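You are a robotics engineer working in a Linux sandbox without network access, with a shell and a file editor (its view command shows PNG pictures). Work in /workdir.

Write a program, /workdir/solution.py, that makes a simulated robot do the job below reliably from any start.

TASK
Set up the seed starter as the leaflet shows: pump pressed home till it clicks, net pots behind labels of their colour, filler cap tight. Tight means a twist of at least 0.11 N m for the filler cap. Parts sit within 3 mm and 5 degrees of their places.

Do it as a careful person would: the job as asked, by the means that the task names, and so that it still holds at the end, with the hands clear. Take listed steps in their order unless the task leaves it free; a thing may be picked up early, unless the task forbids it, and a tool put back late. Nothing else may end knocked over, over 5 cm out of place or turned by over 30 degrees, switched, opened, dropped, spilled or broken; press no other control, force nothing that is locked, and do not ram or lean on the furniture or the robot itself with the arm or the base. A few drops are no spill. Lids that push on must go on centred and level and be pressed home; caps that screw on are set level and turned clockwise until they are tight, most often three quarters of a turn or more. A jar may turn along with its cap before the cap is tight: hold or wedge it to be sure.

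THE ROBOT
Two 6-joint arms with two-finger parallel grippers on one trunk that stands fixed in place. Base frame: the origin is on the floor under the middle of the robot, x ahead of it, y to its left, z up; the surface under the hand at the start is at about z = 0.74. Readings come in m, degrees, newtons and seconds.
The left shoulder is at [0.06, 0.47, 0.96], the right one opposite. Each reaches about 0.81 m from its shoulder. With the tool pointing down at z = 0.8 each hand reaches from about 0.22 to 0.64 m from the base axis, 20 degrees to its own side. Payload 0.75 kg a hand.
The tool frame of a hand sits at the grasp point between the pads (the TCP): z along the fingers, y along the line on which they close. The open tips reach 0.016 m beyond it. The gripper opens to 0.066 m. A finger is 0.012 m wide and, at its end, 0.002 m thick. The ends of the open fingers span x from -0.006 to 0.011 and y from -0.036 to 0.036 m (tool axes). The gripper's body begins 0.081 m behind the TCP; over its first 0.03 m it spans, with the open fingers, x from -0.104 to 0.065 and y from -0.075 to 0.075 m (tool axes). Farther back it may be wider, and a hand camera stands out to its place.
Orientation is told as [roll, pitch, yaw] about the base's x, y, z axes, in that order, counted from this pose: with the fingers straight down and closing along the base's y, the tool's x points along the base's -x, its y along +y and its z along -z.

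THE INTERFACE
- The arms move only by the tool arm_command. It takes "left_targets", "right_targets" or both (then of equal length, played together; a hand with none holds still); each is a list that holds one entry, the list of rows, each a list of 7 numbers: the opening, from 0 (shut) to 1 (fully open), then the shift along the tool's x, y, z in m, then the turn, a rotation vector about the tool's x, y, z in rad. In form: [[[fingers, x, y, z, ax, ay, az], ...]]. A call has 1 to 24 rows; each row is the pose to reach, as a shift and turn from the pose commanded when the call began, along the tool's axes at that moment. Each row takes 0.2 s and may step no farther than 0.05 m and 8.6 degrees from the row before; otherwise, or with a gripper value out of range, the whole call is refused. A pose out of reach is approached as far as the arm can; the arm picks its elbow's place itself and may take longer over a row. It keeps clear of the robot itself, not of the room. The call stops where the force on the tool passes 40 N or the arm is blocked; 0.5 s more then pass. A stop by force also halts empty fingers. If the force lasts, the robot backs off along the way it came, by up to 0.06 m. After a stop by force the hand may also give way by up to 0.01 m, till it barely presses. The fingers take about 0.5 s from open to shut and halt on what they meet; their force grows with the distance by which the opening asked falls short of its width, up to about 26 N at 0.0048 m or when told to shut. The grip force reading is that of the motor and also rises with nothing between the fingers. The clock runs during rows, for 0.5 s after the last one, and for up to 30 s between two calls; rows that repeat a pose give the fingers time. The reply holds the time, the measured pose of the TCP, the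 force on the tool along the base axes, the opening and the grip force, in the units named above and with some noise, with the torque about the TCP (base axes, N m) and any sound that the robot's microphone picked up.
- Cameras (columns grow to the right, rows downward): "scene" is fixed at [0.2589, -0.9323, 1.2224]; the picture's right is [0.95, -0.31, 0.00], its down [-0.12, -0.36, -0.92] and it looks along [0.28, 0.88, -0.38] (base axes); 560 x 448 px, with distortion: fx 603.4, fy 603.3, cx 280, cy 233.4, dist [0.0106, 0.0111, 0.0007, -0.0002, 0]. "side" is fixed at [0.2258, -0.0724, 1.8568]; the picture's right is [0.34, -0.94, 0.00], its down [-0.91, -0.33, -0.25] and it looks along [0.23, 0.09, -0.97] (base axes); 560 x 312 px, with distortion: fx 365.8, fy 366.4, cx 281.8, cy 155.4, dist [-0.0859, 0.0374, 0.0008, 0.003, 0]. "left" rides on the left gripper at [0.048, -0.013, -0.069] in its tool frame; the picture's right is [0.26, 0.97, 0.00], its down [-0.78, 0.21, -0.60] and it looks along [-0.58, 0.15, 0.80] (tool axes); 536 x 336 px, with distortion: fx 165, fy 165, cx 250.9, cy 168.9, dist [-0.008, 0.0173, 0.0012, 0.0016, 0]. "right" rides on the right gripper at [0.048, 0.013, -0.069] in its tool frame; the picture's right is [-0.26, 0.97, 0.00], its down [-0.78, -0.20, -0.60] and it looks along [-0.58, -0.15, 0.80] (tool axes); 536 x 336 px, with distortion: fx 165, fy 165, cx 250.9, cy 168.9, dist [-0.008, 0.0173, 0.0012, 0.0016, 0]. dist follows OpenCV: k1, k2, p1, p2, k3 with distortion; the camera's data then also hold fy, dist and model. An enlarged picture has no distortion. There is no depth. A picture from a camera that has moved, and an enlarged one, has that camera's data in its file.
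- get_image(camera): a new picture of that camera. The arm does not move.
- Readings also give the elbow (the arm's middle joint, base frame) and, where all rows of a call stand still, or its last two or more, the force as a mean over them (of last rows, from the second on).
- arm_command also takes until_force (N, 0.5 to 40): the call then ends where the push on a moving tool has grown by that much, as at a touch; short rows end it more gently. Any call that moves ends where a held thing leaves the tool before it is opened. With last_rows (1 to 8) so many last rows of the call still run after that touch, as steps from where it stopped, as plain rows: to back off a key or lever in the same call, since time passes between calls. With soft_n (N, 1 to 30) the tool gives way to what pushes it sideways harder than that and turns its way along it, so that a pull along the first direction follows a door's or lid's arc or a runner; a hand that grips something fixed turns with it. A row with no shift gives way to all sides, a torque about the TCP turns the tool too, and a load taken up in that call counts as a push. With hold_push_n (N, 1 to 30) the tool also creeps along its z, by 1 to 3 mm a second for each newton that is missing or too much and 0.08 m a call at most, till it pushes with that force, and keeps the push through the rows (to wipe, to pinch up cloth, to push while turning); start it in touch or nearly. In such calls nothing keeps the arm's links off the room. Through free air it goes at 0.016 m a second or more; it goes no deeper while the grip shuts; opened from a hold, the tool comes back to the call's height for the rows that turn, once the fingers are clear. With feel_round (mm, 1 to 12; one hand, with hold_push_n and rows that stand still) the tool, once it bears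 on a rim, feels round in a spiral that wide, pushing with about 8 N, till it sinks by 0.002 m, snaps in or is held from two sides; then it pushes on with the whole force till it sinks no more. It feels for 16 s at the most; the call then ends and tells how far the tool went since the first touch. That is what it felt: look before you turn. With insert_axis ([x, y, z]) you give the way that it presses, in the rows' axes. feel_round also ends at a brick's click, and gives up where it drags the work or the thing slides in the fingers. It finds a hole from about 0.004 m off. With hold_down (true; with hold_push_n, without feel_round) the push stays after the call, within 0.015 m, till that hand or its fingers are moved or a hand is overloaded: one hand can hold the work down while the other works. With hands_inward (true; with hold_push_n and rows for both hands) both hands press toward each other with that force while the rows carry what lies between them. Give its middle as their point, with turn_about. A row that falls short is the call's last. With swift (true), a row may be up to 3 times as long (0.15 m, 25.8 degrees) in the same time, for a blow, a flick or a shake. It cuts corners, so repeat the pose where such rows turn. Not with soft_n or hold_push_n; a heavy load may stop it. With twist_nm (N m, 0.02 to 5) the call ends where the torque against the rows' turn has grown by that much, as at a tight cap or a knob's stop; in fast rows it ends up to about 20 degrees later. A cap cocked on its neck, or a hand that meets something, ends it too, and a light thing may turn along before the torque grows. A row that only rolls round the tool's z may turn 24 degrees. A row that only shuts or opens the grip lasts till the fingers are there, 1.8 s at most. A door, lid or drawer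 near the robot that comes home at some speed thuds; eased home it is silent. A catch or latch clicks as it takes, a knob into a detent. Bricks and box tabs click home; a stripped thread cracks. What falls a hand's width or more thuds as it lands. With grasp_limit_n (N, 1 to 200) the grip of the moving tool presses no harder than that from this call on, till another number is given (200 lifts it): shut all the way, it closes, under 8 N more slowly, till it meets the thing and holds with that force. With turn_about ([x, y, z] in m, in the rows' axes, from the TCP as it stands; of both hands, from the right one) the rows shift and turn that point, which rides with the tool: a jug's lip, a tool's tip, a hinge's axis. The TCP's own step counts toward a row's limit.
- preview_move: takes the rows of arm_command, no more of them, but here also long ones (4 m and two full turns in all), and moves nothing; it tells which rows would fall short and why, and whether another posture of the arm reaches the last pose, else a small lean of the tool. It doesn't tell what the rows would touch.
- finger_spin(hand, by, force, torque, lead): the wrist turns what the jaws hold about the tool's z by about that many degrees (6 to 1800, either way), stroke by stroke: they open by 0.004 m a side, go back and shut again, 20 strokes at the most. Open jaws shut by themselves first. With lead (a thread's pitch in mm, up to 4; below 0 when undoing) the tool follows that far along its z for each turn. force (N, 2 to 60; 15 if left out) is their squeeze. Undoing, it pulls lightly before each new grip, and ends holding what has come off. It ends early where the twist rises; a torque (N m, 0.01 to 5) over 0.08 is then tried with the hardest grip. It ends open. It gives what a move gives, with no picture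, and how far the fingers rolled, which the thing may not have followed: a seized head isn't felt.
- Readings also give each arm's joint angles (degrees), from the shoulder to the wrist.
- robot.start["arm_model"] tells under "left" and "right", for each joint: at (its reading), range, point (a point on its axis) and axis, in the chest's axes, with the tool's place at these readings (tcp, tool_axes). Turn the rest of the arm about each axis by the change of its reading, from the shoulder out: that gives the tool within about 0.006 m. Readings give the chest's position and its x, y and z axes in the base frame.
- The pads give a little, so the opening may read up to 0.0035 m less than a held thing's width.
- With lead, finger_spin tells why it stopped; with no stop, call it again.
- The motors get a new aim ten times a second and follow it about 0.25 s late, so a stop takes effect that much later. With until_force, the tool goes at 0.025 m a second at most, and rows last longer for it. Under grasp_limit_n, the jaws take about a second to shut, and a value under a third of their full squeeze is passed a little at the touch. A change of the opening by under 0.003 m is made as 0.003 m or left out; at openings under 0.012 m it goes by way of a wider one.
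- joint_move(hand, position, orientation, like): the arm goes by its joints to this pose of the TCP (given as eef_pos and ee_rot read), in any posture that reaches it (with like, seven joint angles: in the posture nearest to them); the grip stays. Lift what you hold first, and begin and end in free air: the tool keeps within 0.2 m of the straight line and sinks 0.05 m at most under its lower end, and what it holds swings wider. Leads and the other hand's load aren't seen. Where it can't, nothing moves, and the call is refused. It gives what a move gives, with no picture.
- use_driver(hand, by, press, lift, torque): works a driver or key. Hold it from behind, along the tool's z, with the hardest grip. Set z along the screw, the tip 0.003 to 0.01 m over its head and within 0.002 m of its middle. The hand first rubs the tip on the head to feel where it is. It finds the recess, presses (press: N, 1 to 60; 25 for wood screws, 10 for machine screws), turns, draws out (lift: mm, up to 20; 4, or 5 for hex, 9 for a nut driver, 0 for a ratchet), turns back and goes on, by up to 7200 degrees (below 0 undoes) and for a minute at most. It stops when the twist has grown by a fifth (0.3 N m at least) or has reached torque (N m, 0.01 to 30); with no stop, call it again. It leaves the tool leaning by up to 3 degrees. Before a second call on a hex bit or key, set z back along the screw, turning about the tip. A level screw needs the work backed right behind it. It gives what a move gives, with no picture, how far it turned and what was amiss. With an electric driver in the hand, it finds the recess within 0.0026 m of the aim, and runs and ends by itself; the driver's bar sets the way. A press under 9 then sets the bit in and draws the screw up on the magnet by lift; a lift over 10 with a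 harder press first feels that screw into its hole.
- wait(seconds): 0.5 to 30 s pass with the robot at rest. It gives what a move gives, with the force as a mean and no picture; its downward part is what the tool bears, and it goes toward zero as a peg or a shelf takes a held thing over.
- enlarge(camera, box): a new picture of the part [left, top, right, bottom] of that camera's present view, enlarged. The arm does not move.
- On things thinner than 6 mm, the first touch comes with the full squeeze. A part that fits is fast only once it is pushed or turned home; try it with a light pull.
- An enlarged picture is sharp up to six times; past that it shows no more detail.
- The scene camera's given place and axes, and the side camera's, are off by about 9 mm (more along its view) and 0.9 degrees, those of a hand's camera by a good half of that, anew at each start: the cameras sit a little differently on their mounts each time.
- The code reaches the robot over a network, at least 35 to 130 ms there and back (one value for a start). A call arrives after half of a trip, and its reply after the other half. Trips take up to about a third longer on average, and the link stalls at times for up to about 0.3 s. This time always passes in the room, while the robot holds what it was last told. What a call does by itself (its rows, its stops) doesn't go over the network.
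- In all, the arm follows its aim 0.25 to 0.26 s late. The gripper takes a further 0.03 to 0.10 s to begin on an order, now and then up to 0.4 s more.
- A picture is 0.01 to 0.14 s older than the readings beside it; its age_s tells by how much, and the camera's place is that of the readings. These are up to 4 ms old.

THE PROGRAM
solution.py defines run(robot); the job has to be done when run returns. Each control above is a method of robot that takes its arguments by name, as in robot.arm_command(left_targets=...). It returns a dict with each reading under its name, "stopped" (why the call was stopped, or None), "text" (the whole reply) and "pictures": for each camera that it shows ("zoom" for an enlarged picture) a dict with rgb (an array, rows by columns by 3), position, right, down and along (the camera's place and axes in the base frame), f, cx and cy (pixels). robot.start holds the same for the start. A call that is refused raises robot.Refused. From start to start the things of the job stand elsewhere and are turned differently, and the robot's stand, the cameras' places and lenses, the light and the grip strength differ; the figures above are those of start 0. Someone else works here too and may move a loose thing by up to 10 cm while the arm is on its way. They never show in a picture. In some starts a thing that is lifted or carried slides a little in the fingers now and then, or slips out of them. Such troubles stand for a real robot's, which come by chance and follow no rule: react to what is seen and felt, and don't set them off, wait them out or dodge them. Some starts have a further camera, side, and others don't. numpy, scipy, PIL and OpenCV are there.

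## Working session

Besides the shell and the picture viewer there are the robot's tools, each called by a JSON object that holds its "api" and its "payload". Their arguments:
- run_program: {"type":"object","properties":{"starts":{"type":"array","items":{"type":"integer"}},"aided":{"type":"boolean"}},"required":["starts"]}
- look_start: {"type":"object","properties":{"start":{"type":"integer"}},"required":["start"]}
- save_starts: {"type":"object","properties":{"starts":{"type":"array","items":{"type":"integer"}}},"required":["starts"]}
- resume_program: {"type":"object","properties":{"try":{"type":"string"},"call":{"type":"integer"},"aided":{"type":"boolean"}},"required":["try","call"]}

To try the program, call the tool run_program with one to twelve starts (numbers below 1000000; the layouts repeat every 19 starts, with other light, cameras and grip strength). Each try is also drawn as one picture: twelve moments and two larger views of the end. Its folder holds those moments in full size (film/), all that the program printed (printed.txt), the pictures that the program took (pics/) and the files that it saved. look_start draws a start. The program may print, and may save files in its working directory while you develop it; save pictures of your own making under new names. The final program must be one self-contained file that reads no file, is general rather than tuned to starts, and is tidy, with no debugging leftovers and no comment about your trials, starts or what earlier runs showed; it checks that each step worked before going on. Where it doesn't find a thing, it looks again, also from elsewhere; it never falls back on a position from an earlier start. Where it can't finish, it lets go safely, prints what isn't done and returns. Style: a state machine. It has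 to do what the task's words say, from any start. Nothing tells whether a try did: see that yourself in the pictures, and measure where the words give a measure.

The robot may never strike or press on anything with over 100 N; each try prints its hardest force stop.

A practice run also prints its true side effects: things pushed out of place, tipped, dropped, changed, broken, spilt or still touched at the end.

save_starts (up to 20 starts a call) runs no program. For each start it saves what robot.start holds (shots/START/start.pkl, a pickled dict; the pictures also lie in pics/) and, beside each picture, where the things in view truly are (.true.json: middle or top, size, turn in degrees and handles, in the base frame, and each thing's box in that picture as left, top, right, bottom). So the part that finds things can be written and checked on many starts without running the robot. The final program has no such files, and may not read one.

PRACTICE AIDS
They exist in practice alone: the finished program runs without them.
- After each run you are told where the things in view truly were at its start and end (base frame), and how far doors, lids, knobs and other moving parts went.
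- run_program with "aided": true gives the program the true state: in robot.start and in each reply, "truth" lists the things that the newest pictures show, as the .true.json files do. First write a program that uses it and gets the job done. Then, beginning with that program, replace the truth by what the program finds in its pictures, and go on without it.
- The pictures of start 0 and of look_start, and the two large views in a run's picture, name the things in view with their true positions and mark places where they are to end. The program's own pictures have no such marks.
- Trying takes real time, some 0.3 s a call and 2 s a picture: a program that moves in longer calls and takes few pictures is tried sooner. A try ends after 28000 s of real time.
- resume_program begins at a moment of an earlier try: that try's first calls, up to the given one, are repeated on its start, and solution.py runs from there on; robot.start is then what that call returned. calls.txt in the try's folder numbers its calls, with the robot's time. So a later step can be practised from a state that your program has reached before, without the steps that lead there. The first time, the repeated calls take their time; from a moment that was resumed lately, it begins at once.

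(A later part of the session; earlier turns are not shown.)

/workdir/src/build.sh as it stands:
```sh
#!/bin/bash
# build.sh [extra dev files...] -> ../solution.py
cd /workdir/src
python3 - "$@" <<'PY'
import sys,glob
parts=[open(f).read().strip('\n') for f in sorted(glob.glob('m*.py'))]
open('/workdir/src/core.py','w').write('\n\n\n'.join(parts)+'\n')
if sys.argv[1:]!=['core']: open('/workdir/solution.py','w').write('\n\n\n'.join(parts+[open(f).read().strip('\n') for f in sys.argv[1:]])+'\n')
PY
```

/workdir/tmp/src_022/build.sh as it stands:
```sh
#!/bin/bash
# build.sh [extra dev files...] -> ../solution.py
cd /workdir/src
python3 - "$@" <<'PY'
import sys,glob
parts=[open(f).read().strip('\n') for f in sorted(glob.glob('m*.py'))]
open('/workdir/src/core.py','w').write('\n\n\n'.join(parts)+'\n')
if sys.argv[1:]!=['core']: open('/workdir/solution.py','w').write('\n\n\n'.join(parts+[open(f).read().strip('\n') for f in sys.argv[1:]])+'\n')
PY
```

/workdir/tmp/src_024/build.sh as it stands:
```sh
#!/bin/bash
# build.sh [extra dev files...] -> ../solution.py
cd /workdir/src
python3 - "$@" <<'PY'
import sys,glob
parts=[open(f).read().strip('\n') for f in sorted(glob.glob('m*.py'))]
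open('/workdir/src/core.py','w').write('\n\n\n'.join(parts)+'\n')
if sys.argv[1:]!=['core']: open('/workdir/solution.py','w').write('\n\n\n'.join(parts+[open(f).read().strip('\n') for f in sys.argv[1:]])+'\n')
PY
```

```bash
cd /workdir/src && cat mb_handling.py m5_world.py
```

```text
# ------------------------------------------------------------------------------ handling

CREEP = 2.5 * MM
SLIDE_FORCE = 5.0
# Readings of the wrist, in N m; they include about 0.06 of its own friction.
TWIST_FELT, TWIST_TIGHT = 0.13, 0.29


def backed(hand, distance):
    return hand @ shift(-UP * distance)


def move_freely(arm, hand, step=0.012):
    if arm.go(hand, step):
        raise Trouble(f"the {arm.side} hand was stopped: {arm.reply['stopped']}")


def hover(world, arm, hand, opening):
    """Brings the open hand to where it begins its approach to a pose."""
    give_way(world, arm)
    arm.opening = opening
    world.travel(arm, arm.solve(backed(hand, STANDOFF)))


def close_on(arm, hand, grip, squeeze):
    """Approaches a pose along the fingers and shuts them there."""
    move_freely(arm, backed(hand, 0.55 * STANDOFF))
    arm.settle(backed(hand, 0.55 * STANDOFF), 1.5 * MM)
    move_freely(arm, hand, 2 * CREEP)
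    if length(arm.hand()[:3, 3] - hand[:3, 3]) > 6 * MM:
        raise Trouble("the fingers met something on their way to a grip")
    arm.settle(hand, 1.2 * MM, tries=2)
    shut_on(arm, grip, squeeze)


def shut_on(arm, grip, squeeze):
    arm.grip(0, squeeze)
    for _ in range(4):
        if arm.width > grip.width + 2 * MM:
            arm.pause()
    if not -6 * MM < arm.width - grip.width < 4 * MM:
        raise Trouble(f"the fingers shut to {arm.width / MM:.0f} mm instead of {grip.width / MM:.0f}")


def let_go(arm, opening):
    """Opens the fingers and draws them back."""
    arm.held = None
    arm.grip(opening)
    move_freely(arm, backed(arm.hand(), 0.3 * STANDOFF), 2 * CREEP)
    move_freely(arm, backed(arm.hand(), 0.7 * STANDOFF))


def withdraw(world, arm):
    """Gets a hand clear after a failed step: upward with what it holds, or backward with open fingers."""
    if arm.held and abs(arm.width - arm.grasp.width) > 8 * MM:
        world.things.remove(arm.held)
        arm.held = None
    if not arm.held and arm.opening == 0:
        arm.relax()
        arm.grip(arm.width + 6 * MM)
    for _ in range(4):
        if world.room(arm, arm.joints, ignore=[other for other in world.arms]) > 25 * MM:
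            return
        ways = [raised(arm.hand(), 20 * MM), backed(arm.hand(), 20 * MM)]
        ways = [way for way in ways[::1 if arm.held else -1] if np.isfinite(strain(arm.solve(way)))]
        if not ways or arm.go(ways[0], 2 * CREEP):
            return


def slide(arm, hands):
    """Drags what the hand holds along a row of poses, leaning into the friction, and closes in on the last."""
    ways = unit(np.diff(hands[:, :3, 3], axis=0) * [1, 1, 0])
    if arm.follow(arm.solve(hands[1:]), np.c_[SLIDE_FORCE * ways, 0 * ways]):
        raise Trouble(f"the tank does not slide: {arm.reply['stopped']}")
    lead = np.zeros(6)
    for _ in range(3):
        miss = arm.solve(hands[-1]) - arm.joints
        if length(hands[-1, :2, 3] - arm.hand()[:2, 3]) < 6 * MM and np.abs(miss).max() < 3 * DEG:
            return
        lead = np.clip(lead + 0.7 * miss, -5 * DEG, 5 * DEG)
        push = SLIDE_FORCE * unit((hands[-1, :3, 3] - arm.hand()[:3, 3]) * [1, 1, 0])
        if arm.follow(np.linspace(arm.joints, arm.joints + miss + lead, 5)[1:], np.r_[push, 0, 0, 0]):
            return


class Fitter:
    """Moves the part in a hand about its seat; heights and offsets are counted from there."""

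    def __init__(self, world, arm, seat):
        self.world, self.arm, self.seat = world, arm, seat

    def hand(self, height, offset=(0.0, 0.0), tilt=np.eye(4)):
        return self.seat @ shift([*offset, height]) @ tilt @ self.arm.grasp.pose

    @property
    def place(self):
        """Where the part's foot is."""
        return (inverse(self.seat) @ self.arm.hand() @ self.arm.hold)[:3, 3]

    def poise(self, height, offset=(0.0, 0.0), tilt=np.eye(4), within=0.7 * MM):
        move_freely(self.arm, self.hand(height, offset, tilt), 3 * CREEP)
        self.arm.settle(self.hand(height, offset, tilt), within, self.arm.hold[:3, 3])

    def push(self, down, sideways=(0.0, 0.0)):
        """The wrench at the fingertips for a force at the part's foot."""
        force = self.seat[:3, :3] @ [*sideways, -down]
        return np.r_[force, np.cross(self.arm.hand()[:3, :3] @ self.arm.hold[:3, 3], force)]

    def lower(self, height, offset=(0.0, 0.0), tilt=np.eye(4), force=0.0, sideways=(0.0, 0.0), step=CREEP):
        """Lowers the part toward a height, pushing as told, and tells at what height it stays."""
        self.arm.go(self.hand(height, offset, tilt), step, push=self.push(force, sideways), rest=1)
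        return self.place[Z]

    def enter_straight(self, mouth, offset=(0.0, 0.0)):
        """Tells whether the part goes into its seat when it is lowered with an offset."""
        self.poise(mouth + 4 * MM, offset)
        return self.lower(mouth - 7 * MM, offset) < mouth - 3 * MM

    def feel_rim(self, mouth):
        """The height at which the part bears on the rim of its seat."""
        self.poise(mouth + 4 * MM, (4 * MM, 4 * MM), within=1.5 * MM)
        rim = self.lower(mouth - 6 * MM, (4 * MM, 4 * MM))
        self.rise(6 * MM)
        return max(rim, mouth - 4 * MM)

    def rise(self, height):
        move_freely(self.arm, raised(self.arm.hand(), height), CREEP)

    def enter_by_corner(self, mouth, half, dip, sway, corner, over):
        """Dips one corner of a square end into its seat, slides it against both walls and rights the part.

        An end that goes aside by more than `sway` has missed the walls. `over` tells that the part
        has the hole and goes over its seat.
        """
        pivot, slope = np.r_[corner * half, 0], corner * dip / (2 * half)
        tilts = shift(pivot) @ rigid(np.outer([1, 0.5, 0], [0, 0, 0, -slope[Y], slope[X], 0])) @ shift(-pivot)
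        clear = corner * (2 * MM if over else -2 * MM)
        if not np.isfinite(strain(self.arm.solve(self.hand(mouth + 4 * MM, clear, tilts[0])))):
            return False
        self.poise(mouth + 4 * MM, clear, tilts[0])
        corner_height = self.lower(mouth - dip - MM, clear, tilts[0], force=1.0) - dip
        for tilt in tilts:
            self.lower(min(corner_height, mouth - dip + MM) - 2 * MM, -clear * (2.0 if over else 0.5), tilt, 1.5,
                       -np.sign(clear) * (1.0 if over else 1.5), step=MM)
            if length(self.place[:2]) > sway:
                self.rise(8 * MM)
                return False
        return self.lower(max(mouth - 9 * MM, -MM), force=2.0) < mouth - 4.5 * MM


OFFSETS = np.array([(0, 0), (1, 0), (-0.5, 0.87), (-0.5, -0.87), (0.5, 0.87), (-1, 0), (0.5, -0.87)])
# These have so much play in their seats that they have to be centred before they are let go.
ROOMY = (CONE, DOME)
# Half the sides of the end that enters, how far one corner of it dips first, and how far its seat may sway.
SQUARE_ENDS = {DECK: (94.5, 23.5, 4.5, 7), POST: (11, 7, 2.2, 6), HOOD: (8, 5, 1.9, 14)}


def set_down(fitter):
    fitter.poise(8 * MM, within=2 * MM)
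    fitter.lower(-0.5 * MM)
    fitter.arm.relax()


def insert(fitter, slot, gap):
    """Finds the way into the seat, and lowers the part until it rests there or is within a gap of it."""
    if slot.kind in SQUARE_ENDS:
        *half, dip, sway = np.array(SQUARE_ENDS[slot.kind]) * MM
        # The camera sees the post end on, and so tells the height of its foot poorly.
        mouth = fitter.feel_rim(slot.mouth) if slot.kind is POST else slot.mouth
        entered = any(fitter.enter_by_corner(mouth, np.array(half), dip, sway, corner, slot.kind is HOOD)
                      for corner in CORNERS)
    else:
        entered = any(fitter.enter_straight(slot.mouth, offset) for offset in OFFSETS * 1.8 * MM)
    if not entered:
        raise Misfit(f"the {slot.kind.name} does not go in")
    if slot.kind in ROOMY:
        fitter.lower(gap + 2 * MM, step=1.6 * CREEP)
        fitter.arm.settle(fitter.hand(gap + MM), 0.6 * MM, fitter.arm.hold[:3, 3], 6)
    elif slot.kind is not CAP:
        fitter.lower(gap - 0.5 * MM, step=1.6 * CREEP)
    if slot.kind in SQUARE_ENDS and not gap:
        for force in (12.0, 22.0, 32.0):
            fitter.lower(-MM, force=force)
    if fitter.place[Z] > gap + 9 * MM or length(fitter.place[:2]) > 8 * MM:
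        raise Misfit(f"the {slot.kind.name} does not go home")


def press_home(fitter):
    """Presses harder and harder until the catch is heard."""
    for force in range(4, 45, 4):
        if fitter.arm.heard("snap"):
            fitter.lower(-MM, force=force)
            return
        fitter.lower(-MM, force=force)
    raise Misfit("the pump did not click")


def free_stroke(fitter, height, opening):
    """The longest clockwise sweep about the seat, in steps of 2 degrees, that the wrist and its surroundings allow."""
    turns = about(Z, -np.arange(-360, 361, 2) * DEG)
    joints = fitter.arm.solve(fitter.hand(height, tilt=turns))
    fine = (strain(joints) < 6) & (fitter.world.room(fitter.arm, joints, opening) > 2.5 * MM)
    fine[1:] &= np.abs(np.diff(joints, axis=0)).max(1) < 15 * DEG
    runs = np.split(np.arange(len(fine)), np.flatnonzero(~fine))
    return turns[max((run[fine[run]] for run in runs), key=len)[:100]]


def screw_on(fitter):
    """Turns the cap that sits on the neck, stroke by stroke, until it resists well beyond the twist that is asked for."""
    arm, turned, twists = fitter.arm, 0, [0.0]
    opening, height = arm.grasp.width + 5 * MM, fitter.place[Z]
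    arm.grasp = replace(CAP.grips[0])
    while turned < 1200:
        height = np.clip(height, MM, 5 * MM)
        turns = free_stroke(fitter, height, opening)
        if len(turns) < 15:
            raise Trouble("there is no room to turn the cap")
        arm.relax()
        arm.grip(opening)
        arm.follow(joint_path(arm, [arm.joints, arm.solve(fitter.hand(height, tilt=turns[0]))])[1:])
        arm.settle(fitter.hand(height, tilt=turns[0]))
        shut_on(arm, arm.grasp, CAP.squeeze)
        index = 0
        while index < len(turns) - 1:
            stride = min(4 if twists[-1] < TWIST_FELT else 1, len(turns) - 1 - index)
            index, turned = index + stride, turned + 2 * stride
            arm.go(fitter.hand(fitter.place[Z], tilt=turns[index]), push=fitter.push(3.0), rest=1)
            twists.append(arm.twist)
            if min(twists[-2:]) > TWIST_TIGHT or np.mean(twists[-12:]) > 0.8 * TWIST_TIGHT:
                return
        height = fitter.place[Z]
    raise Misfit("the cap does not get tight")
# ----------------------------------------------------------------------------- the world

FAR = 50 * MM
CELL = 2.5 * MM
CELLS = grid(np.arange(252) * CELL + 0.19, np.arange(-248, 248) * CELL, [0.0]).reshape(252, -1, 3)


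@dataclass(eq=False)
class Obstacle:
    solids: list
    pose: np.ndarray

    def distance(self, points):
        """The signed distance of points from the obstacle, but no more than FAR."""
        local = apply(inverse(self.pose), points)
        solids = np.array(self.solids)
        low, high = (solids[:, :3] - solids[:, 3:6]).min(0) - FAR, (solids[:, :3] + solids[:, 3:6]).max(0) + FAR
        near = ((local > low) & (local < high)).all(-1)
        distance = np.full(near.shape, FAR)
        if near.any():
            distance[near] = np.minimum(np.min([block_distance(solid, local[near]) for solid in solids], 0), FAR)
        return distance


class Thing(Obstacle):
    """A part of the kit, where it is believed to be."""

    def __init__(self, kind, pose, riders=()):
        super().__init__(kind.solids, pose)
        self.kind, self.riders = kind, list(riders)

    def move_to(self, pose):
        """Changes the pose, and that of the parts which are fitted to this one."""
        for rider in self.riders:
            rider.pose = pose @ inverse(self.pose) @ rider.pose
        self.pose = pose

    @property
    def centre(self):
        return apply(self.pose, self.kind.mesh.centre)

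    @property
    def points(self):
        return apply(self.pose, self.kind.points)


TABLE = Obstacle([block(400, 900, 0, 500, TABLE_TOP / MM, 600)], np.eye(4))
ROBOT_BASE = Obstacle([block(200, 700, 0, 700, 775), block(120, 700, 0, 700, 1300)], np.eye(4))
UNSURVEYED = Obstacle([block(400, 800, 0, 700, 895, 600), block(100, 800, 0, 700, 1100, 800)], np.eye(4))
POST_HOLDER = [block(20, 16, 0, 0, 14)]
HAND_SOLIDS = [block(30, 58, 20, -90, 0), block(80, 75, 40, -150, -85, -28), rod(40, -250, -150)]
FOREARM_RADIUS = 45 * MM


class World:
    """What stands on the table, and how much room it leaves to the arms."""

    def __init__(self, arms):
        self.arms = arms
        self.things, self.holders, self.doubts, self.misses = [], [], [], []
        self.fixtures = [TABLE, ROBOT_BASE, UNSURVEYED]
        self.mat = self.leaflet = None
        self.table = np.ones(CELLS.shape[:2], bool)

    def over_mat(self, points):
        """How far within the mat's edge points lie, seen from above."""
        local = apply(inverse(self.mat.pose), points)
        return (self.mat.solids[0][3:5] - np.abs(local[..., :2])).min(-1)

    def ground(self, points, bearers=()):
        """The height of the mat or table under points, or of some upright things that stand there."""
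        height = np.where(self.over_mat(points) > 0, MAT_TOP, TABLE_TOP) if self.mat else MAT_TOP + 0 * points[..., Z]
        for bearer in bearers:
            local = apply(inverse(bearer.pose), points) * [1, 1, 0]
            for solid in bearer.solids:
                under = block_distance(solid, local + solid[Z] * UP) < 0
                height = np.where(under, np.maximum(height, bearer.pose[Z, 3] + solid[Z] + solid[5]), height)
        return height

    def rests_level(self, kind, pose, margin=0.0):
        """Whether a part lies wholly on the mat or wholly beside it."""
        over = self.over_mat(apply(pose, kind.points))
        return (over.min(-1) > margin) | (over.max(-1) < -margin)

    def settled(self, kind, pose):
        """The pose in which a part comes to rest there; across the mat's edge it may tip."""
        uneven = self.mat and not self.rests_level(kind, pose)
        return settle(kind, pose, self.ground, np.arange(-18, 19, 1.5) * DEG if uneven else [0.0])

    def phantom(self, kind, pose):
        """Whether a hand has twice failed to take a part that seemed to be in this pose."""
        centre = apply(pose, kind.mesh.centre)
        return sum(miss.kind is kind and length(miss.centre - centre) < 10 * MM and lean_of(inverse(pose) @ miss.pose) < 0.5
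                   for miss in self.misses) > 1

    def others(self, thing):
        return [other for other in self.things if other is not thing]

    def holder(self, thing):
        return next((arm for arm in self.arms if arm.held is thing), None)

    def obstacles(self, ignore=()):
        limbs = [limb for arm in self.arms if arm not in ignore
                 for limb in (Obstacle(HAND_SOLIDS, arm.hand()), Obstacle([rod(45, 0, 300)], arm.forearm()))]
        return [obstacle for obstacle in self.fixtures + self.holders + self.things + limbs if obstacle not in ignore]

    def rooms(self, arm, joints, opening=None, ignore=()):
        """Per obstacle and set of joints, the distance from the arm; with its load, unless an opening is given."""
        own = [finger_points(max(arm.width, arm.opening) if opening is None else opening), BODY_POINTS]
        if arm.held and opening is None:
            own.append(apply(arm.hold, arm.held.kind.points))
        forearm = apply(arm.forearm(joints), np.outer([0.2, 0.25, 0.3], UP))
        points = np.concatenate([forearm, apply(arm.hand(joints), np.vstack(own))], -2)
        swell = np.zeros(points.shape[-2])
        swell[:3], swell[3 + len(own[0]):][:len(BODY_POINTS)] = FOREARM_RADIUS, BODY_SWELL
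        distances = [obstacle.distance(points) for obstacle in self.obstacles((*ignore, arm, arm.held))]
        return np.array([np.where(distance < FAR, distance - swell, FAR).min(-1) for distance in distances])

    def room(self, arm, joints, opening=None, ignore=()):
        return self.rooms(arm, joints, opening, ignore).min(0)

    def route(self, arm, goal, margin=22 * MM):
        """Joint angles that lead to the goal, with the shoulder raised as far as the way needs; or None."""
        best, best_room = None, -np.inf
        for lift in np.array([0, 4, 8, 13, 19, 26, 35]) * DEG:
            ends = [arm.joints, goal]
            raised = [end - np.eye(6)[1] * np.clip(end[1] - JOINTS_LOW[1], 0, lift) for end in ends]
            path = joint_path(arm, [ends[0], *raised, ends[1]])
            room = self.room(arm, path)
            along = np.r_[0, np.cumsum(length(np.diff(arm.hand(path)[:, :3, 3], axis=0)))]
            needed = np.minimum(margin, np.minimum(room[0] + 0.15 * along, room[-1] + 0.15 * (along[-1] - along)))
            spare = (room - needed).min()
            if spare > -3 * MM:
                return path[1:]
            if spare > best_room and room.min() > min(6 * MM, room[0] - MM, room[-1] - MM):
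                best, best_room = path[1:], spare
        return best

    def travel(self, arm, goal):
        """Takes the arm through free air to the given joint angles."""
        arm.regain_aim()
        path = self.route(arm, goal)
        if path is None:
            raise Trouble(f"no free way for the {arm.side} arm")
        arm.bias = np.zeros(6)
        if arm.follow(path, rest=1):
            raise Trouble(f"the {arm.side} arm was stopped on its way: {arm.reply['stopped']}")


def settle(kind, pose, ground, angles):
    """The part lowered onto the ground, and tipped by those of the angles that bring its weight lowest."""
    weight, turns = apply(pose, kind.points.mean(0)), grid([0], [0], [0], angles, angles, [0])
    poses = shift(weight) @ rigid(turns) @ shift(-weight) @ pose
    points = apply(poses, kind.mesh.vertices if len(turns) == 1 else kind.points)
    rises = (ground(points) - points[..., Z]).max(1)
    best = np.argmin(rises + 0.002 * length(turns))
    return shift(rises[best] * UP) @ poses[best]


def cell_values(values, points):
    """What a map over all cells, or over every so many of them, holds under points."""
    cells = np.round((points - CELLS[0, 0])[..., :2] / CELL * len(values) / len(CELLS)).astype(int)
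    return values[tuple(np.moveaxis(cells.clip(0, np.subtract(values.shape, 1)), -1, 0))]


def joint_path(arm, corners):
    """Joint angles along straight lines between corners, a row apart; slower downward, where a hit would be hard."""
    path = [corners[0]]
    for start, end in zip(corners, corners[1:]):
        hands = arm.hand(np.linspace(start, end, 9))
        steps = pose_change(hands[:-1], hands[1:])
        rows = np.max([length(steps[:, :3]) / (28 * MM if arm.held else 36 * MM), -steps[:, Z] / (15 * MM),
                       length(steps[:, 3:]) / (7.5 * DEG)])
        path += list(np.linspace(start, end, int(np.ceil(8 * rows - 1e-6)) + 1)[1:])
    return np.array(path + [corners[-1]] * (len(path) == 1))
```

```bash
cd /workdir/dev && cat fa.py p2.py vw.py go.sh | head -170; cat ../src/dev_run.py
```

```text
"""fa.py [RUN:call ...] : first-pass finding on logged surveys, against the truth"""
import rep,sys,glob,os,numpy as np,cv2,collections,time
cv2.setNumThreads(1)
S=rep.module('/workdir/solution.py');S._say=lambda *w:None
ALL=['021_start19:94','021_start22:94','021_start26:96','021_start27:99','021_start32:97','021_start33:97','022_start41:99','022_start41:272','022_start41:595','022_start43:98','022_start44:100','022_start44:317','022_start48:98','022_start50:98','022_start51:103','022_start51:416','022_start54:99','022_start54:327','022_start55:94']
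args=sys.argv[1:] or ALL
if args[0] in('0','1'): args=ALL[int(args[0])::2]
P=collections.defaultdict(list);N=collections.defaultdict(list)
for a in args:
    run,call=a.split(':');r=rep.Replay(run);job=S._load(r,f'/workdir/runs/{run}/state_{call}_find_parts.pkl');w=job.world;T=[];[v.__dict__.setdefault("load",[]) for v in job.views]
    for c in r.L['calls'][max(0,int(call)-80):int(call)][::-1]:
        for t in c[2].get('truth') or []:
            if t['name'] in S._NAMES and not any(o['name']==t['name'] and S.length(np.subtract(o['centre'],t['centre']))<.02 for o in T): T.append(t)
    w.things=[job.tank,*job.tank.riders]+[x.held for x in job.arms if x.held];S.find_fixtures(w,job.views);missing=list(S.KIT)
    for t in w.others(job.tank): missing.remove(t.kind)
    ch=S.Chart(w,job.views);old=ch.confirm;note=[];t0=time.process_time()
    def err(kind,pose): return min([S.length((S.apply(pose,kind.mesh.centre)-t['centre']-off)[:2]) for t in T if S._NAMES[t['name']] is kind]+[1])
    off=S.apply(job.tank.pose,np.array([0,0,.043]))-[t for t in T if 'tank' in t['name']][0]['centre'];log=[]
    def confirm(kind,poses,radius=.009):
        s=old(kind,poses,radius)
        if s and s[0].share>.5 and S.tint(s[0],kind)>.37: log.append((kind,err(kind,s[-1].pose),np.average([e.match for e in s],weights=[e.share**2 for e in s]),s[0].match))
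        return s
    ch.confirm=confirm
    for kind in dict.fromkeys(missing):
        found=ch.find(kind,missing.count(kind),.18);w.things+=found;ch.explain(found);n=kind.name.split()[-1]
        if len(found)<missing.count(kind): note.append('MISS '+n+str([np.round(l[1:],2).tolist() for l in log if l[0] is kind][:4]))
        for f in found:
            if err(kind,f.pose)>.008: note.append('OFF %s %.0f'%(n,err(kind,f.pose)*1e3))
        good=sorted([l[2] for l in log if l[0] is kind and l[1]<.008])[::-1];P[n]+=good[:missing.count(kind)];N[n]+=[l[2] for l in log if l[0] is kind and l[1]>.03]
    print(a,'%.0fs'%(time.process_time()-t0),*note,flush=True)
for k in P: print(k,'pos',np.percentile(P[k],[0,10,50]),'neg',np.sort(N[k])[-3:])
"""offline planner test: p2.py MODE layouts..  MODE = plain | mat:dx,dy | rests"""
from p1 import *
def job_for(w):
    j=C.Job.__new__(C.Job);j.world=w;j.arms=w.arms;j.tank=[t for t in w.things if t.kind is C.TANK][0];j.slot=j.part=j.move=None;j.troubles=[];j.pulls=0;j.labels=list(C.POT_COLOURS);j.slots=C.leaflet_slots(j.labels);return j
def run_part(j):
    s=''
    for _ in range(5):
        try:
            j.plan();m=j.move;m.arm.held,m.arm.grasp=j.part,m.grip;s+='%s%d'%(m.arm.side[0],lean(m.pose@m.grip.pose));c=m.cost
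            j.plan();m.arm.held=None;m2=j.move
        except C.Trouble:
            for a in j.arms:a.held=None
            return s+'NONE'
        s+='>%d'%lean(m2.pose@m2.grip.pose);j.part.pose=m2.pose
        if np.isfinite(m2.berth.toll): return s+'(%.0f)'%c
        s+=','
    return s+'LOOP'
def place_tank(j,out):
    for _ in range(14):
        if j.tank_placed(): return True
        try: st=j.clear_way()
        except C.Trouble: out.append('NOWAY');return False
        if st=='plan': out.append('park '+j.part.kind.name[-4:]+':'+run_part(j));continue
        r=C.plan_pull(j.world,j.tank,j.tank_way)
        if r is None: out.append('NOPULL');return False
        m,n=r;j.pulls+=1;out.append('pull %s%d w%d n%d'%(m.arm.side[0],lean(j.tank.pose@m.grip.pose),m.grip.width*1e3,n));j.tank.move_to(j.tank_way[n-1])
    out.append('LOOP');return False
def all_parts(j,out,short=False):
    for j.slot in j.slots:
        j.part=min((t for t in j.world.things if t.kind is j.slot.kind and t not in j.tank.riders),key=lambda t:C.length(t.centre-j.tank.centre))
        r=run_part(j)
        if not short or 'NONE' in r or 'LOOP' in r: out.append(j.slot.kind.name[-4:].strip()+':'+r)
        j.part.pose=j.seat();j.tank.riders.append(j.part)
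if __name__=='__main__':
  mode=sys.argv[1]
  for i in [int(a) for a in sys.argv[2:]] or range(19):
    t0=time.time();w=world(i);j=job_for(w);out=[]
    post=[t for t in w.things if t.kind is C.POST][0]
    if mode.startswith(('mat','tank')):
        d=C.shift([*map(float,mode.split(':')[1].split(',')),0])
        if mode.startswith('mat'):
            for t in w.things:
                if w.over_mat(t.centre)>0: t.pose=d@t.pose
            w.mat.pose=d@w.mat.pose;w.fixtures[-1].pose=C.shift([max(0,d[0,3]),0,0])@w.fixtures[-1].pose
            for t in w.things: t.pose=w.settled(t.kind,t.pose)
        else: j.tank.pose=d@j.tank.pose
    w.holders=[C.Obstacle(C.POST_HOLDER,post.pose)]
    if place_tank(j,out) and not mode.startswith('tank'): all_parts(j,out,mode!='plain')
    print(i,'%.0fs'%(time.time()-t0),' '.join(out),flush=True)
"""views(run, first, last): Views of a logged run, with the job as it was at the last state at or before `first`, using src/core.py-like solution"""
import rep,glob,os,pickle,cv2,numpy as np
_M={};_R={}
def states(run): return sorted((int(os.path.basename(f).split('_')[1]),os.path.getmtime(f),f) for f in glob.glob(f'/workdir/runs/{run}/state_*'))
def setup(run,sol='/workdir/solution.py'):
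    if sol not in _M: _M[sol]=rep.module(sol);_M[sol]._say=lambda *w:None
    if run not in _R: _R.clear();_R[run]=rep.Replay(run)
    return _M[sol],_R[run]
def views(run,first,last,name=None):
    S,r=setup(run);f=[s for s in states(run) if s[0]<=first and (not name or s[2].endswith(name+'.pkl'))][-1];job=S._load(r,f[2]);out=[]
    for i in range(f[0],min(last,len(r.L['calls']))):
        n,k,reply=r.L['calls'][i][:3]
        if n=='enlarge':
            arm=next(a for a in job.arms if a.side==k['camera']);p=reply['pictures']['zoom']
            if i>=first: out.append(S.View(arm,{**p,'rgb':cv2.imdecode(p['rgb'],1)}));out[-1].call=i+1;out[-1].truth=reply.get('truth')
        else:
            for a in job.arms: a.read(reply)
    return S,job,out
def truth(run,call,name):
    S,r=setup(run)
    for c in r.L['calls'][:call][::-1]:
        t=[t for t in c[2].get('truth') or [] if t['name']==name]
        if t: return t
#!/bin/bash
# go.sh STATEFILE 'stop1,stop2' [extra dev file]
cd /workdir
python3 - "$1" "$2" <<'PY'
import sys,json,glob
json.dump(dict(resume=(glob.glob('/workdir/runs/'+sys.argv[1]+'*')+[''])[0] if sys.argv[1] else '',stop=[s for s in sys.argv[2].split(',') if s],**json.loads(__import__('os').environ.get('OPT','{}')),only=[s for s in __import__('os').environ.get('ONLY','').split(',') if s]),open('/workdir/tmp/dev.json','w'));print(open('/workdir/tmp/dev.json').read())
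PY
src/build.sh dev_log.py dev_run.py $3 && python3 -c "import solution"
import io as _io, traceback as _tb, glob as _glob, json as _json
_NAMES = {'seed starter tank': TANK, 'grow deck': DECK, 'green net pot': POTS['green'], 'purple net pot': POTS['purple'],
          'orange net pot': POTS['orange'], 'peat cone': CONE, 'sprouting dome': DOME, 'lamp post': POST,
          'lamp hood': HOOD, 'water pump': PUMP, 'filler cap': CAP}


def _shared(robot):
    table = {"robot": robot, **{"kind " + name: kind for name, kind in _NAMES.items()}}
    table.update({name: value for name, value in globals().items()
                  if isinstance(value, Obstacle) or isinstance(value, type) and value.__module__ == Job.__module__})
    return table


def _dump(job, robot, path):
    ids = {id(value): name for name, value in _shared(robot).items()}
    for view in job.views:
        view.fields = {}
        for name in ("image", "colours", "clear"):
            view.__dict__.pop(name, None)

    class P(_pickle.Pickler):
        def persistent_id(self, value):
            return ids.get(id(value))
    with open(path, "wb") as file:
        P(file).dump((job, robot.count))


def _load(robot, path):
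    table = _shared(robot)

    class U(_pickle.Unpickler):
        def persistent_load(self, name):
            return table[name]
    job, robot.count = U(open(path, "rb")).load()
    for arm in job.arms:
        arm.__dict__.setdefault("sounds", "")
    job.world.__dict__.setdefault("misses", [])
    job.__dict__.setdefault("tank_searches", 0)
    return job


def _say(*words):
    with open("trace.txt", "a") as file:
        print(*words, file=file)


_measure = measure_grasp


def print(*words, file=None):
    import builtins
    if file is not None:
        return builtins.print(*words, file=file)
    _say("  TROUBLE", *words)
    if "Trouble" not in _tb.format_exc(limit=0) and "NoneType: None" not in _tb.format_exc(limit=0):
        _say(_tb.format_exc(limit=-3))


def measure_grasp(world, arm, *more):
    before = arm.grasp.pose
    seen = _measure(world, arm, *more)
    change = motion_of(inverse(arm.grasp.pose) @ before)
    _say("     grasp", seen, (change[:3] / MM).round(1), (change[3:] / DEG).round(1), "w", round(arm.width / MM, 1))
    return seen


_sight = sight


def sight(world, view, thing, covariance, radius=0.0, pose=None):
    found = _sight(world, view, thing, covariance, radius, pose)
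    start = thing.pose if pose is None else pose
    _say("     sight #%d" % view.arm.robot.count, thing.kind.name, "m%.2f s%.2f t%.2f" % (found.match, found.share, tint(found, thing.kind)),
         ((apply(found.pose, thing.kind.mesh.centre) - apply(start, thing.kind.mesh.centre)) / MM).round(1),
         (pose_change(start, found.pose)[3:] / DEG).round(1))
    if hasattr(view.arm.robot, "sights"):
        view.arm.robot.sights.append((view.arm.robot.count, thing.kind, found))
    return found


_lower = Fitter.lower


def _logged_lower(self, height, *more, **named):
    left = _lower(self, height, *more, **named)
    _say("     lower to %.1f" % (height / MM), named.get("force", ""), "->", (self.place / MM).round(1), self.arm.reply[self.arm.side + "_contact_force"], self.arm.reply["stopped"] or "", self.arm.reply.get("heard", ""))
    if 0 and self.arm.held and self.arm.held.kind is HOOD and _json.load(open("/workdir/tmp/dev.json")).get("only"):
        snap(self.arm, self.arm.held.pose[:3, 3], 0.1)
        t = {t["name"]: t for t in self.arm.robot.truth}
        if "lamp post" in t and "lamp hood" in t:
            _say("         ", [(t[n]["centre"], t[n]["yaw"], t[n]["tilt"], t[n]["foot_top_z"]) for n in ("lamp post", "lamp hood")])
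    return left


Fitter.lower = _logged_lower


_CONFIG = _json.load(open("/workdir/tmp/dev.json"))


def _truth_line(job, robot):
    things = {t["name"]: t for t in robot.truth or []}
    if "seed starter tank" in things:
        robot.true_tank = things["seed starter tank"]
    tank = getattr(robot, "true_tank", None)
    mine = [t for t in robot.truth or [] if job.part and _NAMES.get(t["name"]) is job.part.kind]
    if tank and mine:
        frame = inverse(planar(*tank["centre"], tank["yaw"] * DEG) @ shift([0, 0, -0.043]))
        t = min(mine, key=lambda t: length(np.array(t["centre"]) - job.part.centre))
        _say("     TRUE", t["name"], (apply(frame, np.array(t["centre"])) / MM).round(1), "yaw", round(wrap((t["yaw"] - tank["yaw"]) * DEG) / DEG),
             "tilt", t["tilt"], "| believed", (apply(inverse(job.tank.pose), job.part.centre) / MM).round(1))


def _drive(job, robot, config, save=True):
    np.set_printoptions(suppress=True, linewidth=200)
    while job.state != "done":
        if save:
            _dump(job, robot, "state_%d_%s.pkl" % (robot.count, job.state))
        move = job.move
        _say("#%d t%.0f" % (robot.count, max(arm.reply["time"] for arm in job.arms)), job.state,
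             job.part.kind.name if job.part else "",
             "%s lean %d w%.0f cost %.1f" % (move.arm.side, 180 - lean_of(move.pose @ move.grip.pose) / DEG, move.grip.width / MM, move.cost)
             if move and job.state in ("pick", "carry") else "")
        here = job.state + (" " + job.part.kind.name if job.part else "")
        if any(here.startswith(stop) for stop in config.get("stop", [])):
            return
        robot.note, state = here, job.state
        if state == "next_part" and config.get("only"):
            job.slots = [slot for slot in job.slots if any(word in slot.kind.name for word in config["only"])]
        job.step()
        if state == "check":
            _truth_line(job, robot)


def run(robot):
    cv2.setNumThreads(1)
    config = _CONFIG
    robot = Logged(robot)
    try:
        if robot.start["time"] > 0.3:
            job = _load(robot, config["resume"])
            robot.first = robot.count
            _say("resumed", config["resume"], robot.start["time"], max(arm.reply["time"] for arm in job.arms))
        else:
            job = Job(robot)
        if "experiment" in globals():
            experiment(job, robot)
        else:
            _drive(job, robot, config)
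    except Exception:
        _say(_tb.format_exc(limit=-1) if "Trouble" in _tb.format_exc(limit=0) else _tb.format_exc(limit=-3))
    finally:
        import resource
        _say("RSS", resource.getrusage(resource.RUSAGE_SELF).ru_maxrss // 1024, "cpu", round(_time.process_time()))
        robot.save(first=getattr(robot, "__dict__").get("first", 0))
```

```bash
cd /workdir/dev && sed -i 's/found=ch.find(kind,missing.count(kind),.18)/found=ch.find(kind,missing.count(kind),.18,ch.guesses(kind,3*missing.count(kind)+11))/' fa.py && cat L && (./L fa.py 0 > ../tmp/fa0.txt 2>&1 & ./L fa.py 1 > ../tmp/fa1.txt 2>&1; wait; cat ../tmp/fa0.txt ../tmp/fa1.txt | cut -c1-220)
```

```text
#!/bin/bash
export OMP_NUM_THREADS=1 OPENBLAS_NUM_THREADS=1; ulimit -v 1900000; exec timeout ${T:-500} python3 "$@"
021_start19:94 9s
021_start26:96 9s
021_start32:97 12s MISS post[[0.0, 0.66, 0.56], [0.44, 0.36, 0.02], [0.42, 0.07, 0.35], [0.44, 0.43, 0.43]]
022_start41:99 10s MISS cone[[0.0, 0.56, 0.54], [0.0, 0.76, 0.8], [0.0, 0.79, 0.76], [0.01, 0.43, 0.42]]
022_start41:595 16s MISS deck[[0.0, 0.22, 0.22], [0.06, 0.16, 0.16], [0.06, 0.23, 0.21], [0.77, 0.13, 0.16]] MISS cone[[0.0, 0.75, 0.8], [0.02, 0.39, 0.51], [0.0, 0.79, 0.83], [0.0, 0.75, 0.8]]
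022_start44:100 9s
022_start48:98 9s
022_start51:103 13s
022_start54:99 10s MISS cone[[0.0, 0.65, 0.71], [0.0, 0.81, 0.83], [0.0, 0.65, 0.65], [0.0, 0.65, 0.71]]
022_start55:94 9s
hood pos [0.9  0.91 0.93] neg []
deck pos [0.22 0.8  0.92] neg [0.13 0.16 0.23]
pot pos [0.84 0.86 0.9 ] neg []
cap pos [0.89 0.91 0.92] neg []
pump pos [0.65 0.69 0.73] neg []
dome pos [0.79 0.83 0.88] neg []
cone pos [0.56 0.74 0.83] neg []
post pos [0.66 0.71 0.77] neg [0.43 0.54 0.66]
021_start22:94 9s
021_start27:99 9s
021_start33:97 9s
022_start41:272 12s MISS deck[[0.01, 0.36, 0.38], [0.06, 0.22, 0.23], [0.06, 0.21, 0.22], [0.12, 0.13, 0.14]] MISS cone[[0.0, 0.81, 0.81], [0.0, 0.84, 0.84]]
022_start43:98 10s
022_start44:317 9s
022_start50:98 11s
022_start51:416 9s MISS pot[]
022_start54:327 10s
hood pos [0.89 0.89 0.92] neg []
deck pos [0.36 0.72 0.88] neg [0.13 0.21 0.22]
pot pos [0.79 0.83 0.9 ] neg []
cap pos [0.9  0.9  0.92] neg []
pump pos [0.7  0.7  0.73] neg []
dome pos [0.78 0.86 0.9 ] neg []
cone pos [0.7  0.75 0.84] neg []
post pos [0.69 0.7  0.78] neg [0.35 0.36 0.36]
```

```bash
cd /workdir/dev && ../src/build.sh core >/dev/null 2>&1; head -30 p1.py; (./L p2.py plain 0 2 4 6 8 10 12 14 16 18 > ../tmp/p0.txt 2>&1 & ./L p2.py plain 1 3 5 7 9 11 13 15 17 > ../tmp/p1.txt 2>&1; wait; cat ../tmp/p0.txt ../tmp/p1.txt | cut -c1-420)
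```

```text
from data import *
from core import MM,DEG
import time,fake
KIND={'seed starter tank':C.TANK,'grow deck':C.DECK,'green net pot':C.POTS['green'],'purple net pot':C.POTS['purple'],'orange net pot':C.POTS['orange'],'peat cone':C.CONE,'sprouting dome':C.DOME,'lamp post':C.POST,'lamp hood':C.HOOD,'water pump':C.PUMP,'filler cap':C.CAP}
def world(i):
    r=fake.Fake(i,C);arms=[C.Arm(r,s) for s in('left','right')];w=C.World(arms);w.fixtures.remove(C.UNSURVEYED)
    for a in arms:a.joints=np.array([0,-25,105,0,85,0])*DEG
    m=[t for t in truth(i) if 'mat' in t['name']][0];w.mat=C.Obstacle([C.block(150,390,0,700,748)],C.planar(*m['centre'][:2],0,0));w.fixtures.append(w.mat)
    w.fixtures.append(C.Obstacle([C.block(100,220,0,0,330,100)],C.shift([m['centre'][0]+.18,m['centre'][1],.74])@C.about(1,12*DEG)))
    for t in truth(i):
        if t['name'] in KIND:
            k=KIND[t['name']];rest=k.rests[1 if t['tilt']>45 else 0]
            w.things.append(C.Thing(k,w.settled(k,C.planar(*t['centre'][:2],.748,t['yaw']*DEG)@rest)))
    return w
def lean(h): return round(180-np.degrees(C.lean_of(h)))
def carry(w,th,goals,keep=()):
    s=''
    for _ in range(4):
        m=None
        for extra in([],C.free_berths(w,th,keep,0 if keep else np.inf)):
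            if goals or extra: m=C.plan_move(w,th,[C.Berth(th.pose)]+goals+extra)
            if m and m.cost<C.REGRASP_COST+3: break
        if not m: return s+'NONE'
        m.arm.held,m.arm.grasp=th,m.grip;s+='%s%d'%(m.arm.side[0],lean(m.pose@m.grip.pose))
        m2=C.plan_move(w,th,[C.Berth(th.pose)]+goals+(extra if m.cost>C.REGRASP_COST+3 or keep else []));m.arm.held=None
        s+='>%d(%.0f)'%(lean(m2.pose@m2.grip.pose),m.cost);th.pose=m2.pose
        if np.isfinite(m2.berth.toll): return s
    return s+'LOOP'
if __name__=='__main__':
  print({k.name:len(k.grips) for k in KIND.values()})
0 17s park deck:r10>10(3) park dome:r10>10(0) pull r32 w18 n41 pump:l0>0(1) deck:r0>0(4) pot:l0>0(2) pot:l0>0(2) pot:l10>10(3) cone:l45>45(9) cone:l0>0(5) cone:l10>10(5) dome:r20>20(2) dome:r0>0(1) dome:r0>0(1) cap:l0>0(3) post:r15>15(0) hood:r10>10(1)
2 16s park deck:l3>0(2) pull l32 w18 n41 pump:l0>0(1) deck:l0>0(4) pot:l0>0(2) pot:l0>0(2) pot:l10>10(3) cone:l10>10(5) cone:l0>0(5) cone:l10>10(5) dome:r10>10(1) dome:r0>0(1) dome:r10>10(1) cap:l0>0(3) post:r15>15(0) hood:r10>10(1)
4 20s park deck:l10>10(3) park dome:r10>10(1) pull l32 w18 n41 pump:l0>0(1) deck:l0>0(4) pot:l0>0(2) pot:l0>0(2) pot:l10>10(3) cone:l30>30(7) cone:l10>10(5) cone:l10>10(5) dome:r10>10(1) dome:r10>10(1) dome:r0>0(1) cap:l0>0(3) post:r15>15(0) hood:r10>10,r10>10(1)
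6 22s park deck:l10>10(3) park dome:r10>10(1) park dome:r10>10(1) pull l20 w18 n41 pump:l33>60,l10>10(1) deck:l0>0(4) pot:l0>0(2) pot:l0>0(2) pot:l10>10(3) cone:l10>10(5) cone:l30>30(7) cone:l10>10(5) dome:r10>10(1) dome:r0>0(1) dome:r0>0(1) cap:l0>0(3) post:r15>15(0) hood:r13>10(2)
8 15s park deck:l4>0(2) park dome:r0>0(0) pull r20 w30 n41 pump:l0>0(1) deck:l0>0(4) pot:l20>20(3) pot:l0>0(2) pot:l10>10(3) cone:l30>30(7) cone:l10>10(5) cone:l10>10(5) dome:r0>0(1) dome:r10>10(1) dome:r10>10(1) cap:l30>30,r0>0(3) post:r0>0(0) hood:r32>32(5)
10 26s park deck:l6>0(2) park dome:r0>0(1) park dome:r10>10(1) pull l32 w18 n41 pump:l30>60,l0>0(1) deck:l0>0(4) pot:l0>0(2) pot:l0>0(2) pot:l10>10(3) cone:l10>10(5) cone:l0>0(5) cone:l30>3,l42>45(9) dome:r10>10(1) dome:r10>10(1) dome:r10>10(1) cap:l0>0(3) post:r15>15(0) hood:r10>10(1)
12 25s park deck:l3>0(1) pull r32 w18 n41 pump:l0>15,r30>60,r0>0(1) deck:l0>0(3) pot:l0>0(2) pot:l0>0(2) pot:l10>10(3) cone:l10>10(5) cone:l20>20(6) cone:l10>10(6) dome:r10>10(1) dome:r20>20(2) dome:r10>10(1) cap:l0>0(3) post:r15>15(0) hood:r32>32,r10>10(1)
14 15s park deck:l0>0(2) pull l20 w18 n41 pump:l0>0(1) deck:l0>0(4) pot:l10>10(3) pot:l0>0(2) pot:l10>10(3) cone:r30>30(7) cone:l0>0(5) cone:l20>20(6) dome:r0>0(1) dome:r10>10(1) dome:r20>20(2) cap:l0>0(5) post:r15>15(1) hood:r10>10(1)
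16 18s park deck:l10>10(2) park dome:r10>10(1) park dome:r0>0(1) pull l20 w30 n41 pump:l0>0(1) deck:l0>0(4) pot:l10>10(3) pot:l0>0(2) pot:l0>0(2) cone:l20>20(6) cone:l0>0(5) cone:l12>75(11) dome:r1>10(1) dome:r10>10(1) dome:r20>20(2) cap:l30>30,r0>0(3) post:r15>15(0) hood:r0>0(2)
18 17s park deck:r10>10(4) park dome:r0>0(0) park dome:r0>0(1) pull r32 w18 n41 pump:l0>0(1) deck:r0>0(4) pot:l0>0(2) pot:l0>0(2) pot:l10>10(3) cone:l30>30(7) cone:l10>10(6) cone:l10>10(5) dome:r10>10(1) dome:r0>0(1) dome:r0>0(1) cap:l0>0(3) post:r15>15(0) hood:r14>10(2)
1 18s park deck:l10>10(3) park dome:r10>10(1) pull l20 w18 n41 pump:l0>0(1) deck:l0>0(4) pot:l0>0(2) pot:l0>0(2) pot:l10>10(3) cone:l0>0(5) cone:l10>10(5) cone:l20>20(6) dome:r20>20(2) dome:r10>10(1) dome:r0>0(1) cap:l0>0(3) post:r15>15(0) hood:r10>10(2)
3 32s park deck:l8>10(2) park dome:r10>10(1) park dome:r10>10(1) pull r32 w18 n41 pump:l15>0,l45>45,l0>0(1) deck:l0>0(4) pot:l0>0(2) pot:l0>0(2) pot:l10>10(3) cone:l30>30(7) cone:l20>20(6) cone:l44>45(14) dome:r10>10(1) dome:r0>0(1) dome:r0>0(1) cap:l0>0(3) post:r15>15(0) hood:r10>10,r10>10(1)
5 26s park deck:l13>10(2) park dome:r10>10(1) pull r32 w18 n41 pump:l0>0(1) deck:l0>0(4) pot:l0>0(2) pot:l0>0(2) pot:l10>10(3) cone:l20>20(6) cone:l20>20(6) cone:l3>3,l42>45(9) dome:r10>10(1) dome:r10>10(1) dome:r0>0(1) cap:l0>0(3) post:r15>15(0) hood:r10>10(1)
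7 14s park deck:r3>0(2) pull l32 w18 n41 pump:l0>0(1) deck:r0>0(3) pot:l10>10(3) pot:l0>0(2) pot:l0>0(2) cone:l20>20(6) cone:r30>30(8) cone:l3>90(15) dome:r0>0(1) dome:r10>10(1) dome:r20>20(2) cap:l30>30,r0>0(3) post:r0>0(0) hood:r10>10(3)
9 24s park deck:l10>10(3) park dome:r10>10(1) pull r32 w18 n41 pump:l0>0,l45>45,l0>0(1) deck:l0>0(4) pot:l0>0(2) pot:l0>0(2) pot:l10>10(3) cone:l30>30(7) cone:l20>20(6) cone:l10>10(5) dome:r20>20(2) dome:r10>10(1) dome:r0>0(1) cap:l0>0(3) post:r15>15(0) hood:r10>10(2)
11 15s park deck:r12>10(3) pull r32 w18 n41 pump:l0>0(1) deck:r0>0(5) pot:l0>0(2) pot:l0>0(2) pot:l10>10(3) cone:l30>30(7) cone:l30>30(7) cone:l10>10(6) dome:r10>10(1) dome:r0>0(1) dome:r5>10(1) cap:l0>0(3) post:r15>15(0) hood:r10>10,r10>10(1)
13 22s park deck:l10>10(3) park cone:l20>20(1) park pump:l45>45(3) pull r32 w18 n41 pump:l0>0(1) deck:l0>0(4) pot:l0>0(2) pot:l0>0(2) pot:l10>10(3) cone:l0>0(5) cone:l0>0(5) cone:l20>20(6) dome:r10>10(1) dome:r10>10(1) dome:r0>0(1) cap:l0>0(3) post:r15>15(0) hood:r10>10,r10>10(1)
15 18s park deck:l0>0(2) park dome:r10>10(1) park dome:r10>10(1) pull l20 w18 n41 pump:l0>0(1) deck:l0>0(4) pot:l0>0(2) pot:l0>0(2) pot:l10>10(3) cone:l0>0(5) cone:l30>30(7) cone:l20>20(6) dome:r10>10(1) dome:r0>0(1) dome:r8>20(1) cap:l0>0(3) post:r15>15(0) hood:r11>10(2)
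17 25s park deck:r3>0(2) pull r45 w22 n41 pump:l0>0,l45>45,l0>0(1) deck:r0>0(3) pot:l10>10(3) pot:l0>0(2) pot:l0>0(2) cone:l30>30(7) cone:l10>10(5) cone:l12>75(10) dome:r10>10(1) dome:r10>10(1) dome:r20>20(2) cap:l30>30,r0>0(3) post:r0>0(0) hood:r10>10,r10>10(1)
```

```bash
cd /workdir/dev && cat lk.py; cat w10.py; ls ../runs/024_start91/state_11* ../runs/024_start75/state_* | head -70 | xargs -n1 basename | tr '\n' ' '
```

```text
import vw,sys,glob,numpy as np,os
for d in sorted(sum([glob.glob('/workdir/runs/'+a+'*') for a in sys.argv[2:]],[])):
  run=os.path.basename(d)
  for n,_,f in vw.states(run):
    if not f.endswith('_pick.pkl'): continue
    S,job,V=vw.views(run,n,n+7,'pick')
    if not V or job.part.kind.name.split()[-1] not in sys.argv[1].split(','): continue
    p=job.part;k=p.kind;w=job.world;v=V[0]
    base=S.sight(w,v,p,S.resting_spread(w,k,p.pose),.01)
    c=k.mesh.centre
    alts=[S.shift([s*.0637,0,0]) for s in(-1,1)] if k is S.DECK else [S.shift(c)@S.about(S.Y,np.pi)@S.shift(-c)]
    res=[S.sight(w,v,p,S.resting_spread(w,k,base.pose@a),.004,base.pose@a) for a in alts]
    a=max(res,key=lambda s:s.merit)
    T=[t for t in v.truth if S._NAMES.get(t['name']) is k];t=min(T,key=lambda t:np.linalg.norm(t['centre']-p.centre)) if T else None
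    print(run[-2:],n,k.name,'lean %d true %s'%(S.lean_of(p.pose)/S.DEG,t and t['tilt']),'m %.2f %.2f merit %.0f %.0f'%(base.match,a.match,base.merit,a.merit),'<<<' if a.merit>base.merit else '',flush=True)
import vw,numpy as np,time,rep,sys
def test(run,n,name,last):
    S,job,V=vw.views(run,n,last,'search');w=job.world;k=job.slot.kind;T=vw.truth(run,last,name)[0]
    print(run,len(V),'true',T['centre'],T['yaw'],T['tilt'])
    b=[job.tank,*job.tank.riders]
    def say(f,c,t): print('  ',[(x.centre.round(3),round(S.lean_of(x.pose)/S.DEG)) for x in f],'doubts',[(x.centre.round(3),round(S.lean_of(x.pose)/S.DEG)) for x in c.doubts],round(time.time()-t))
    t=time.time();c=S.Chart(w,V[:4],b);f=c.find(k,1,.12,c.guesses_on(k,b),.013);say(f,c,t)
    for m in (6,12):
        t=time.time();c=S.Chart(w,V[:m]);f=c.find(k,1,.08,c.guesses(k,14,k.rests+k.props));say(f,c,t)
    ims=[rep.draw(S,v,k.mesh,S.inverse(v.pose)@(f+c.doubts)[0].pose) if f+c.doubts else v.rgb for v in V[:12]];rep.show(ims,4,300)
a=sys.argv;n=[s[0] for s in vw.states(a[1]) if s[2].endswith('search.pkl')][0]
test(a[1],n,a[2],n+45)
state_0_wake.pkl state_106_clear_way.pkl state_106_pick.pkl state_106_plan.pkl state_116_carry.pkl state_116_plan.pkl state_120_put_down.pkl state_126_clear_way.pkl state_126_pick.pkl state_126_plan.pkl state_135_carry.pkl state_135_plan.pkl state_139_put_down.pkl state_145_clear_way.pkl state_145_pick.pkl state_145_plan.pkl state_156_carry.pkl state_156_plan.pkl state_159_put_down.pkl state_166_clear_way.pkl state_166_pull_tank.pkl state_204_next_part.pkl state_204_pick.pkl state_204_plan.pkl state_204_read_labels.pkl state_215_carry.pkl state_215_plan.pkl state_219_fit.pkl state_225_secure.pkl state_237_check.pkl state_239_next_part.pkl state_239_pick.pkl state_239_plan.pkl state_252_carry.pkl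 state_252_plan.pkl state_255_recover.pkl state_257_survey_table.pkl state_309_find_tank.pkl state_327_recover.pkl state_327_survey_table.pkl state_380_find_tank.pkl state_399_recover.pkl state_399_survey_table.pkl state_451_find_tank.pkl state_469_recover.pkl state_469_survey_table.pkl state_520_find_tank.pkl state_539_recover.pkl state_539_survey_table.pkl state_593_find_tank.pkl state_59_find_tank.pkl state_612_recover.pkl state_612_survey_table.pkl state_665_find_tank.pkl state_684_recover.pkl state_684_survey_table.pkl state_735_find_tank.pkl state_754_recover.pkl state_754_survey_table.pkl state_808_find_tank.pkl state_827_recover.pkl state_827_survey_table.pkl state_880_find_tank.pkl state_899_clear_hands.pkl state_899_finish.pkl state_8_survey_table.pkl state_98_find_parts.pkl state_98_read_labels.pkl state_1113_find_parts.pkl state_112_carry.pkl 
```

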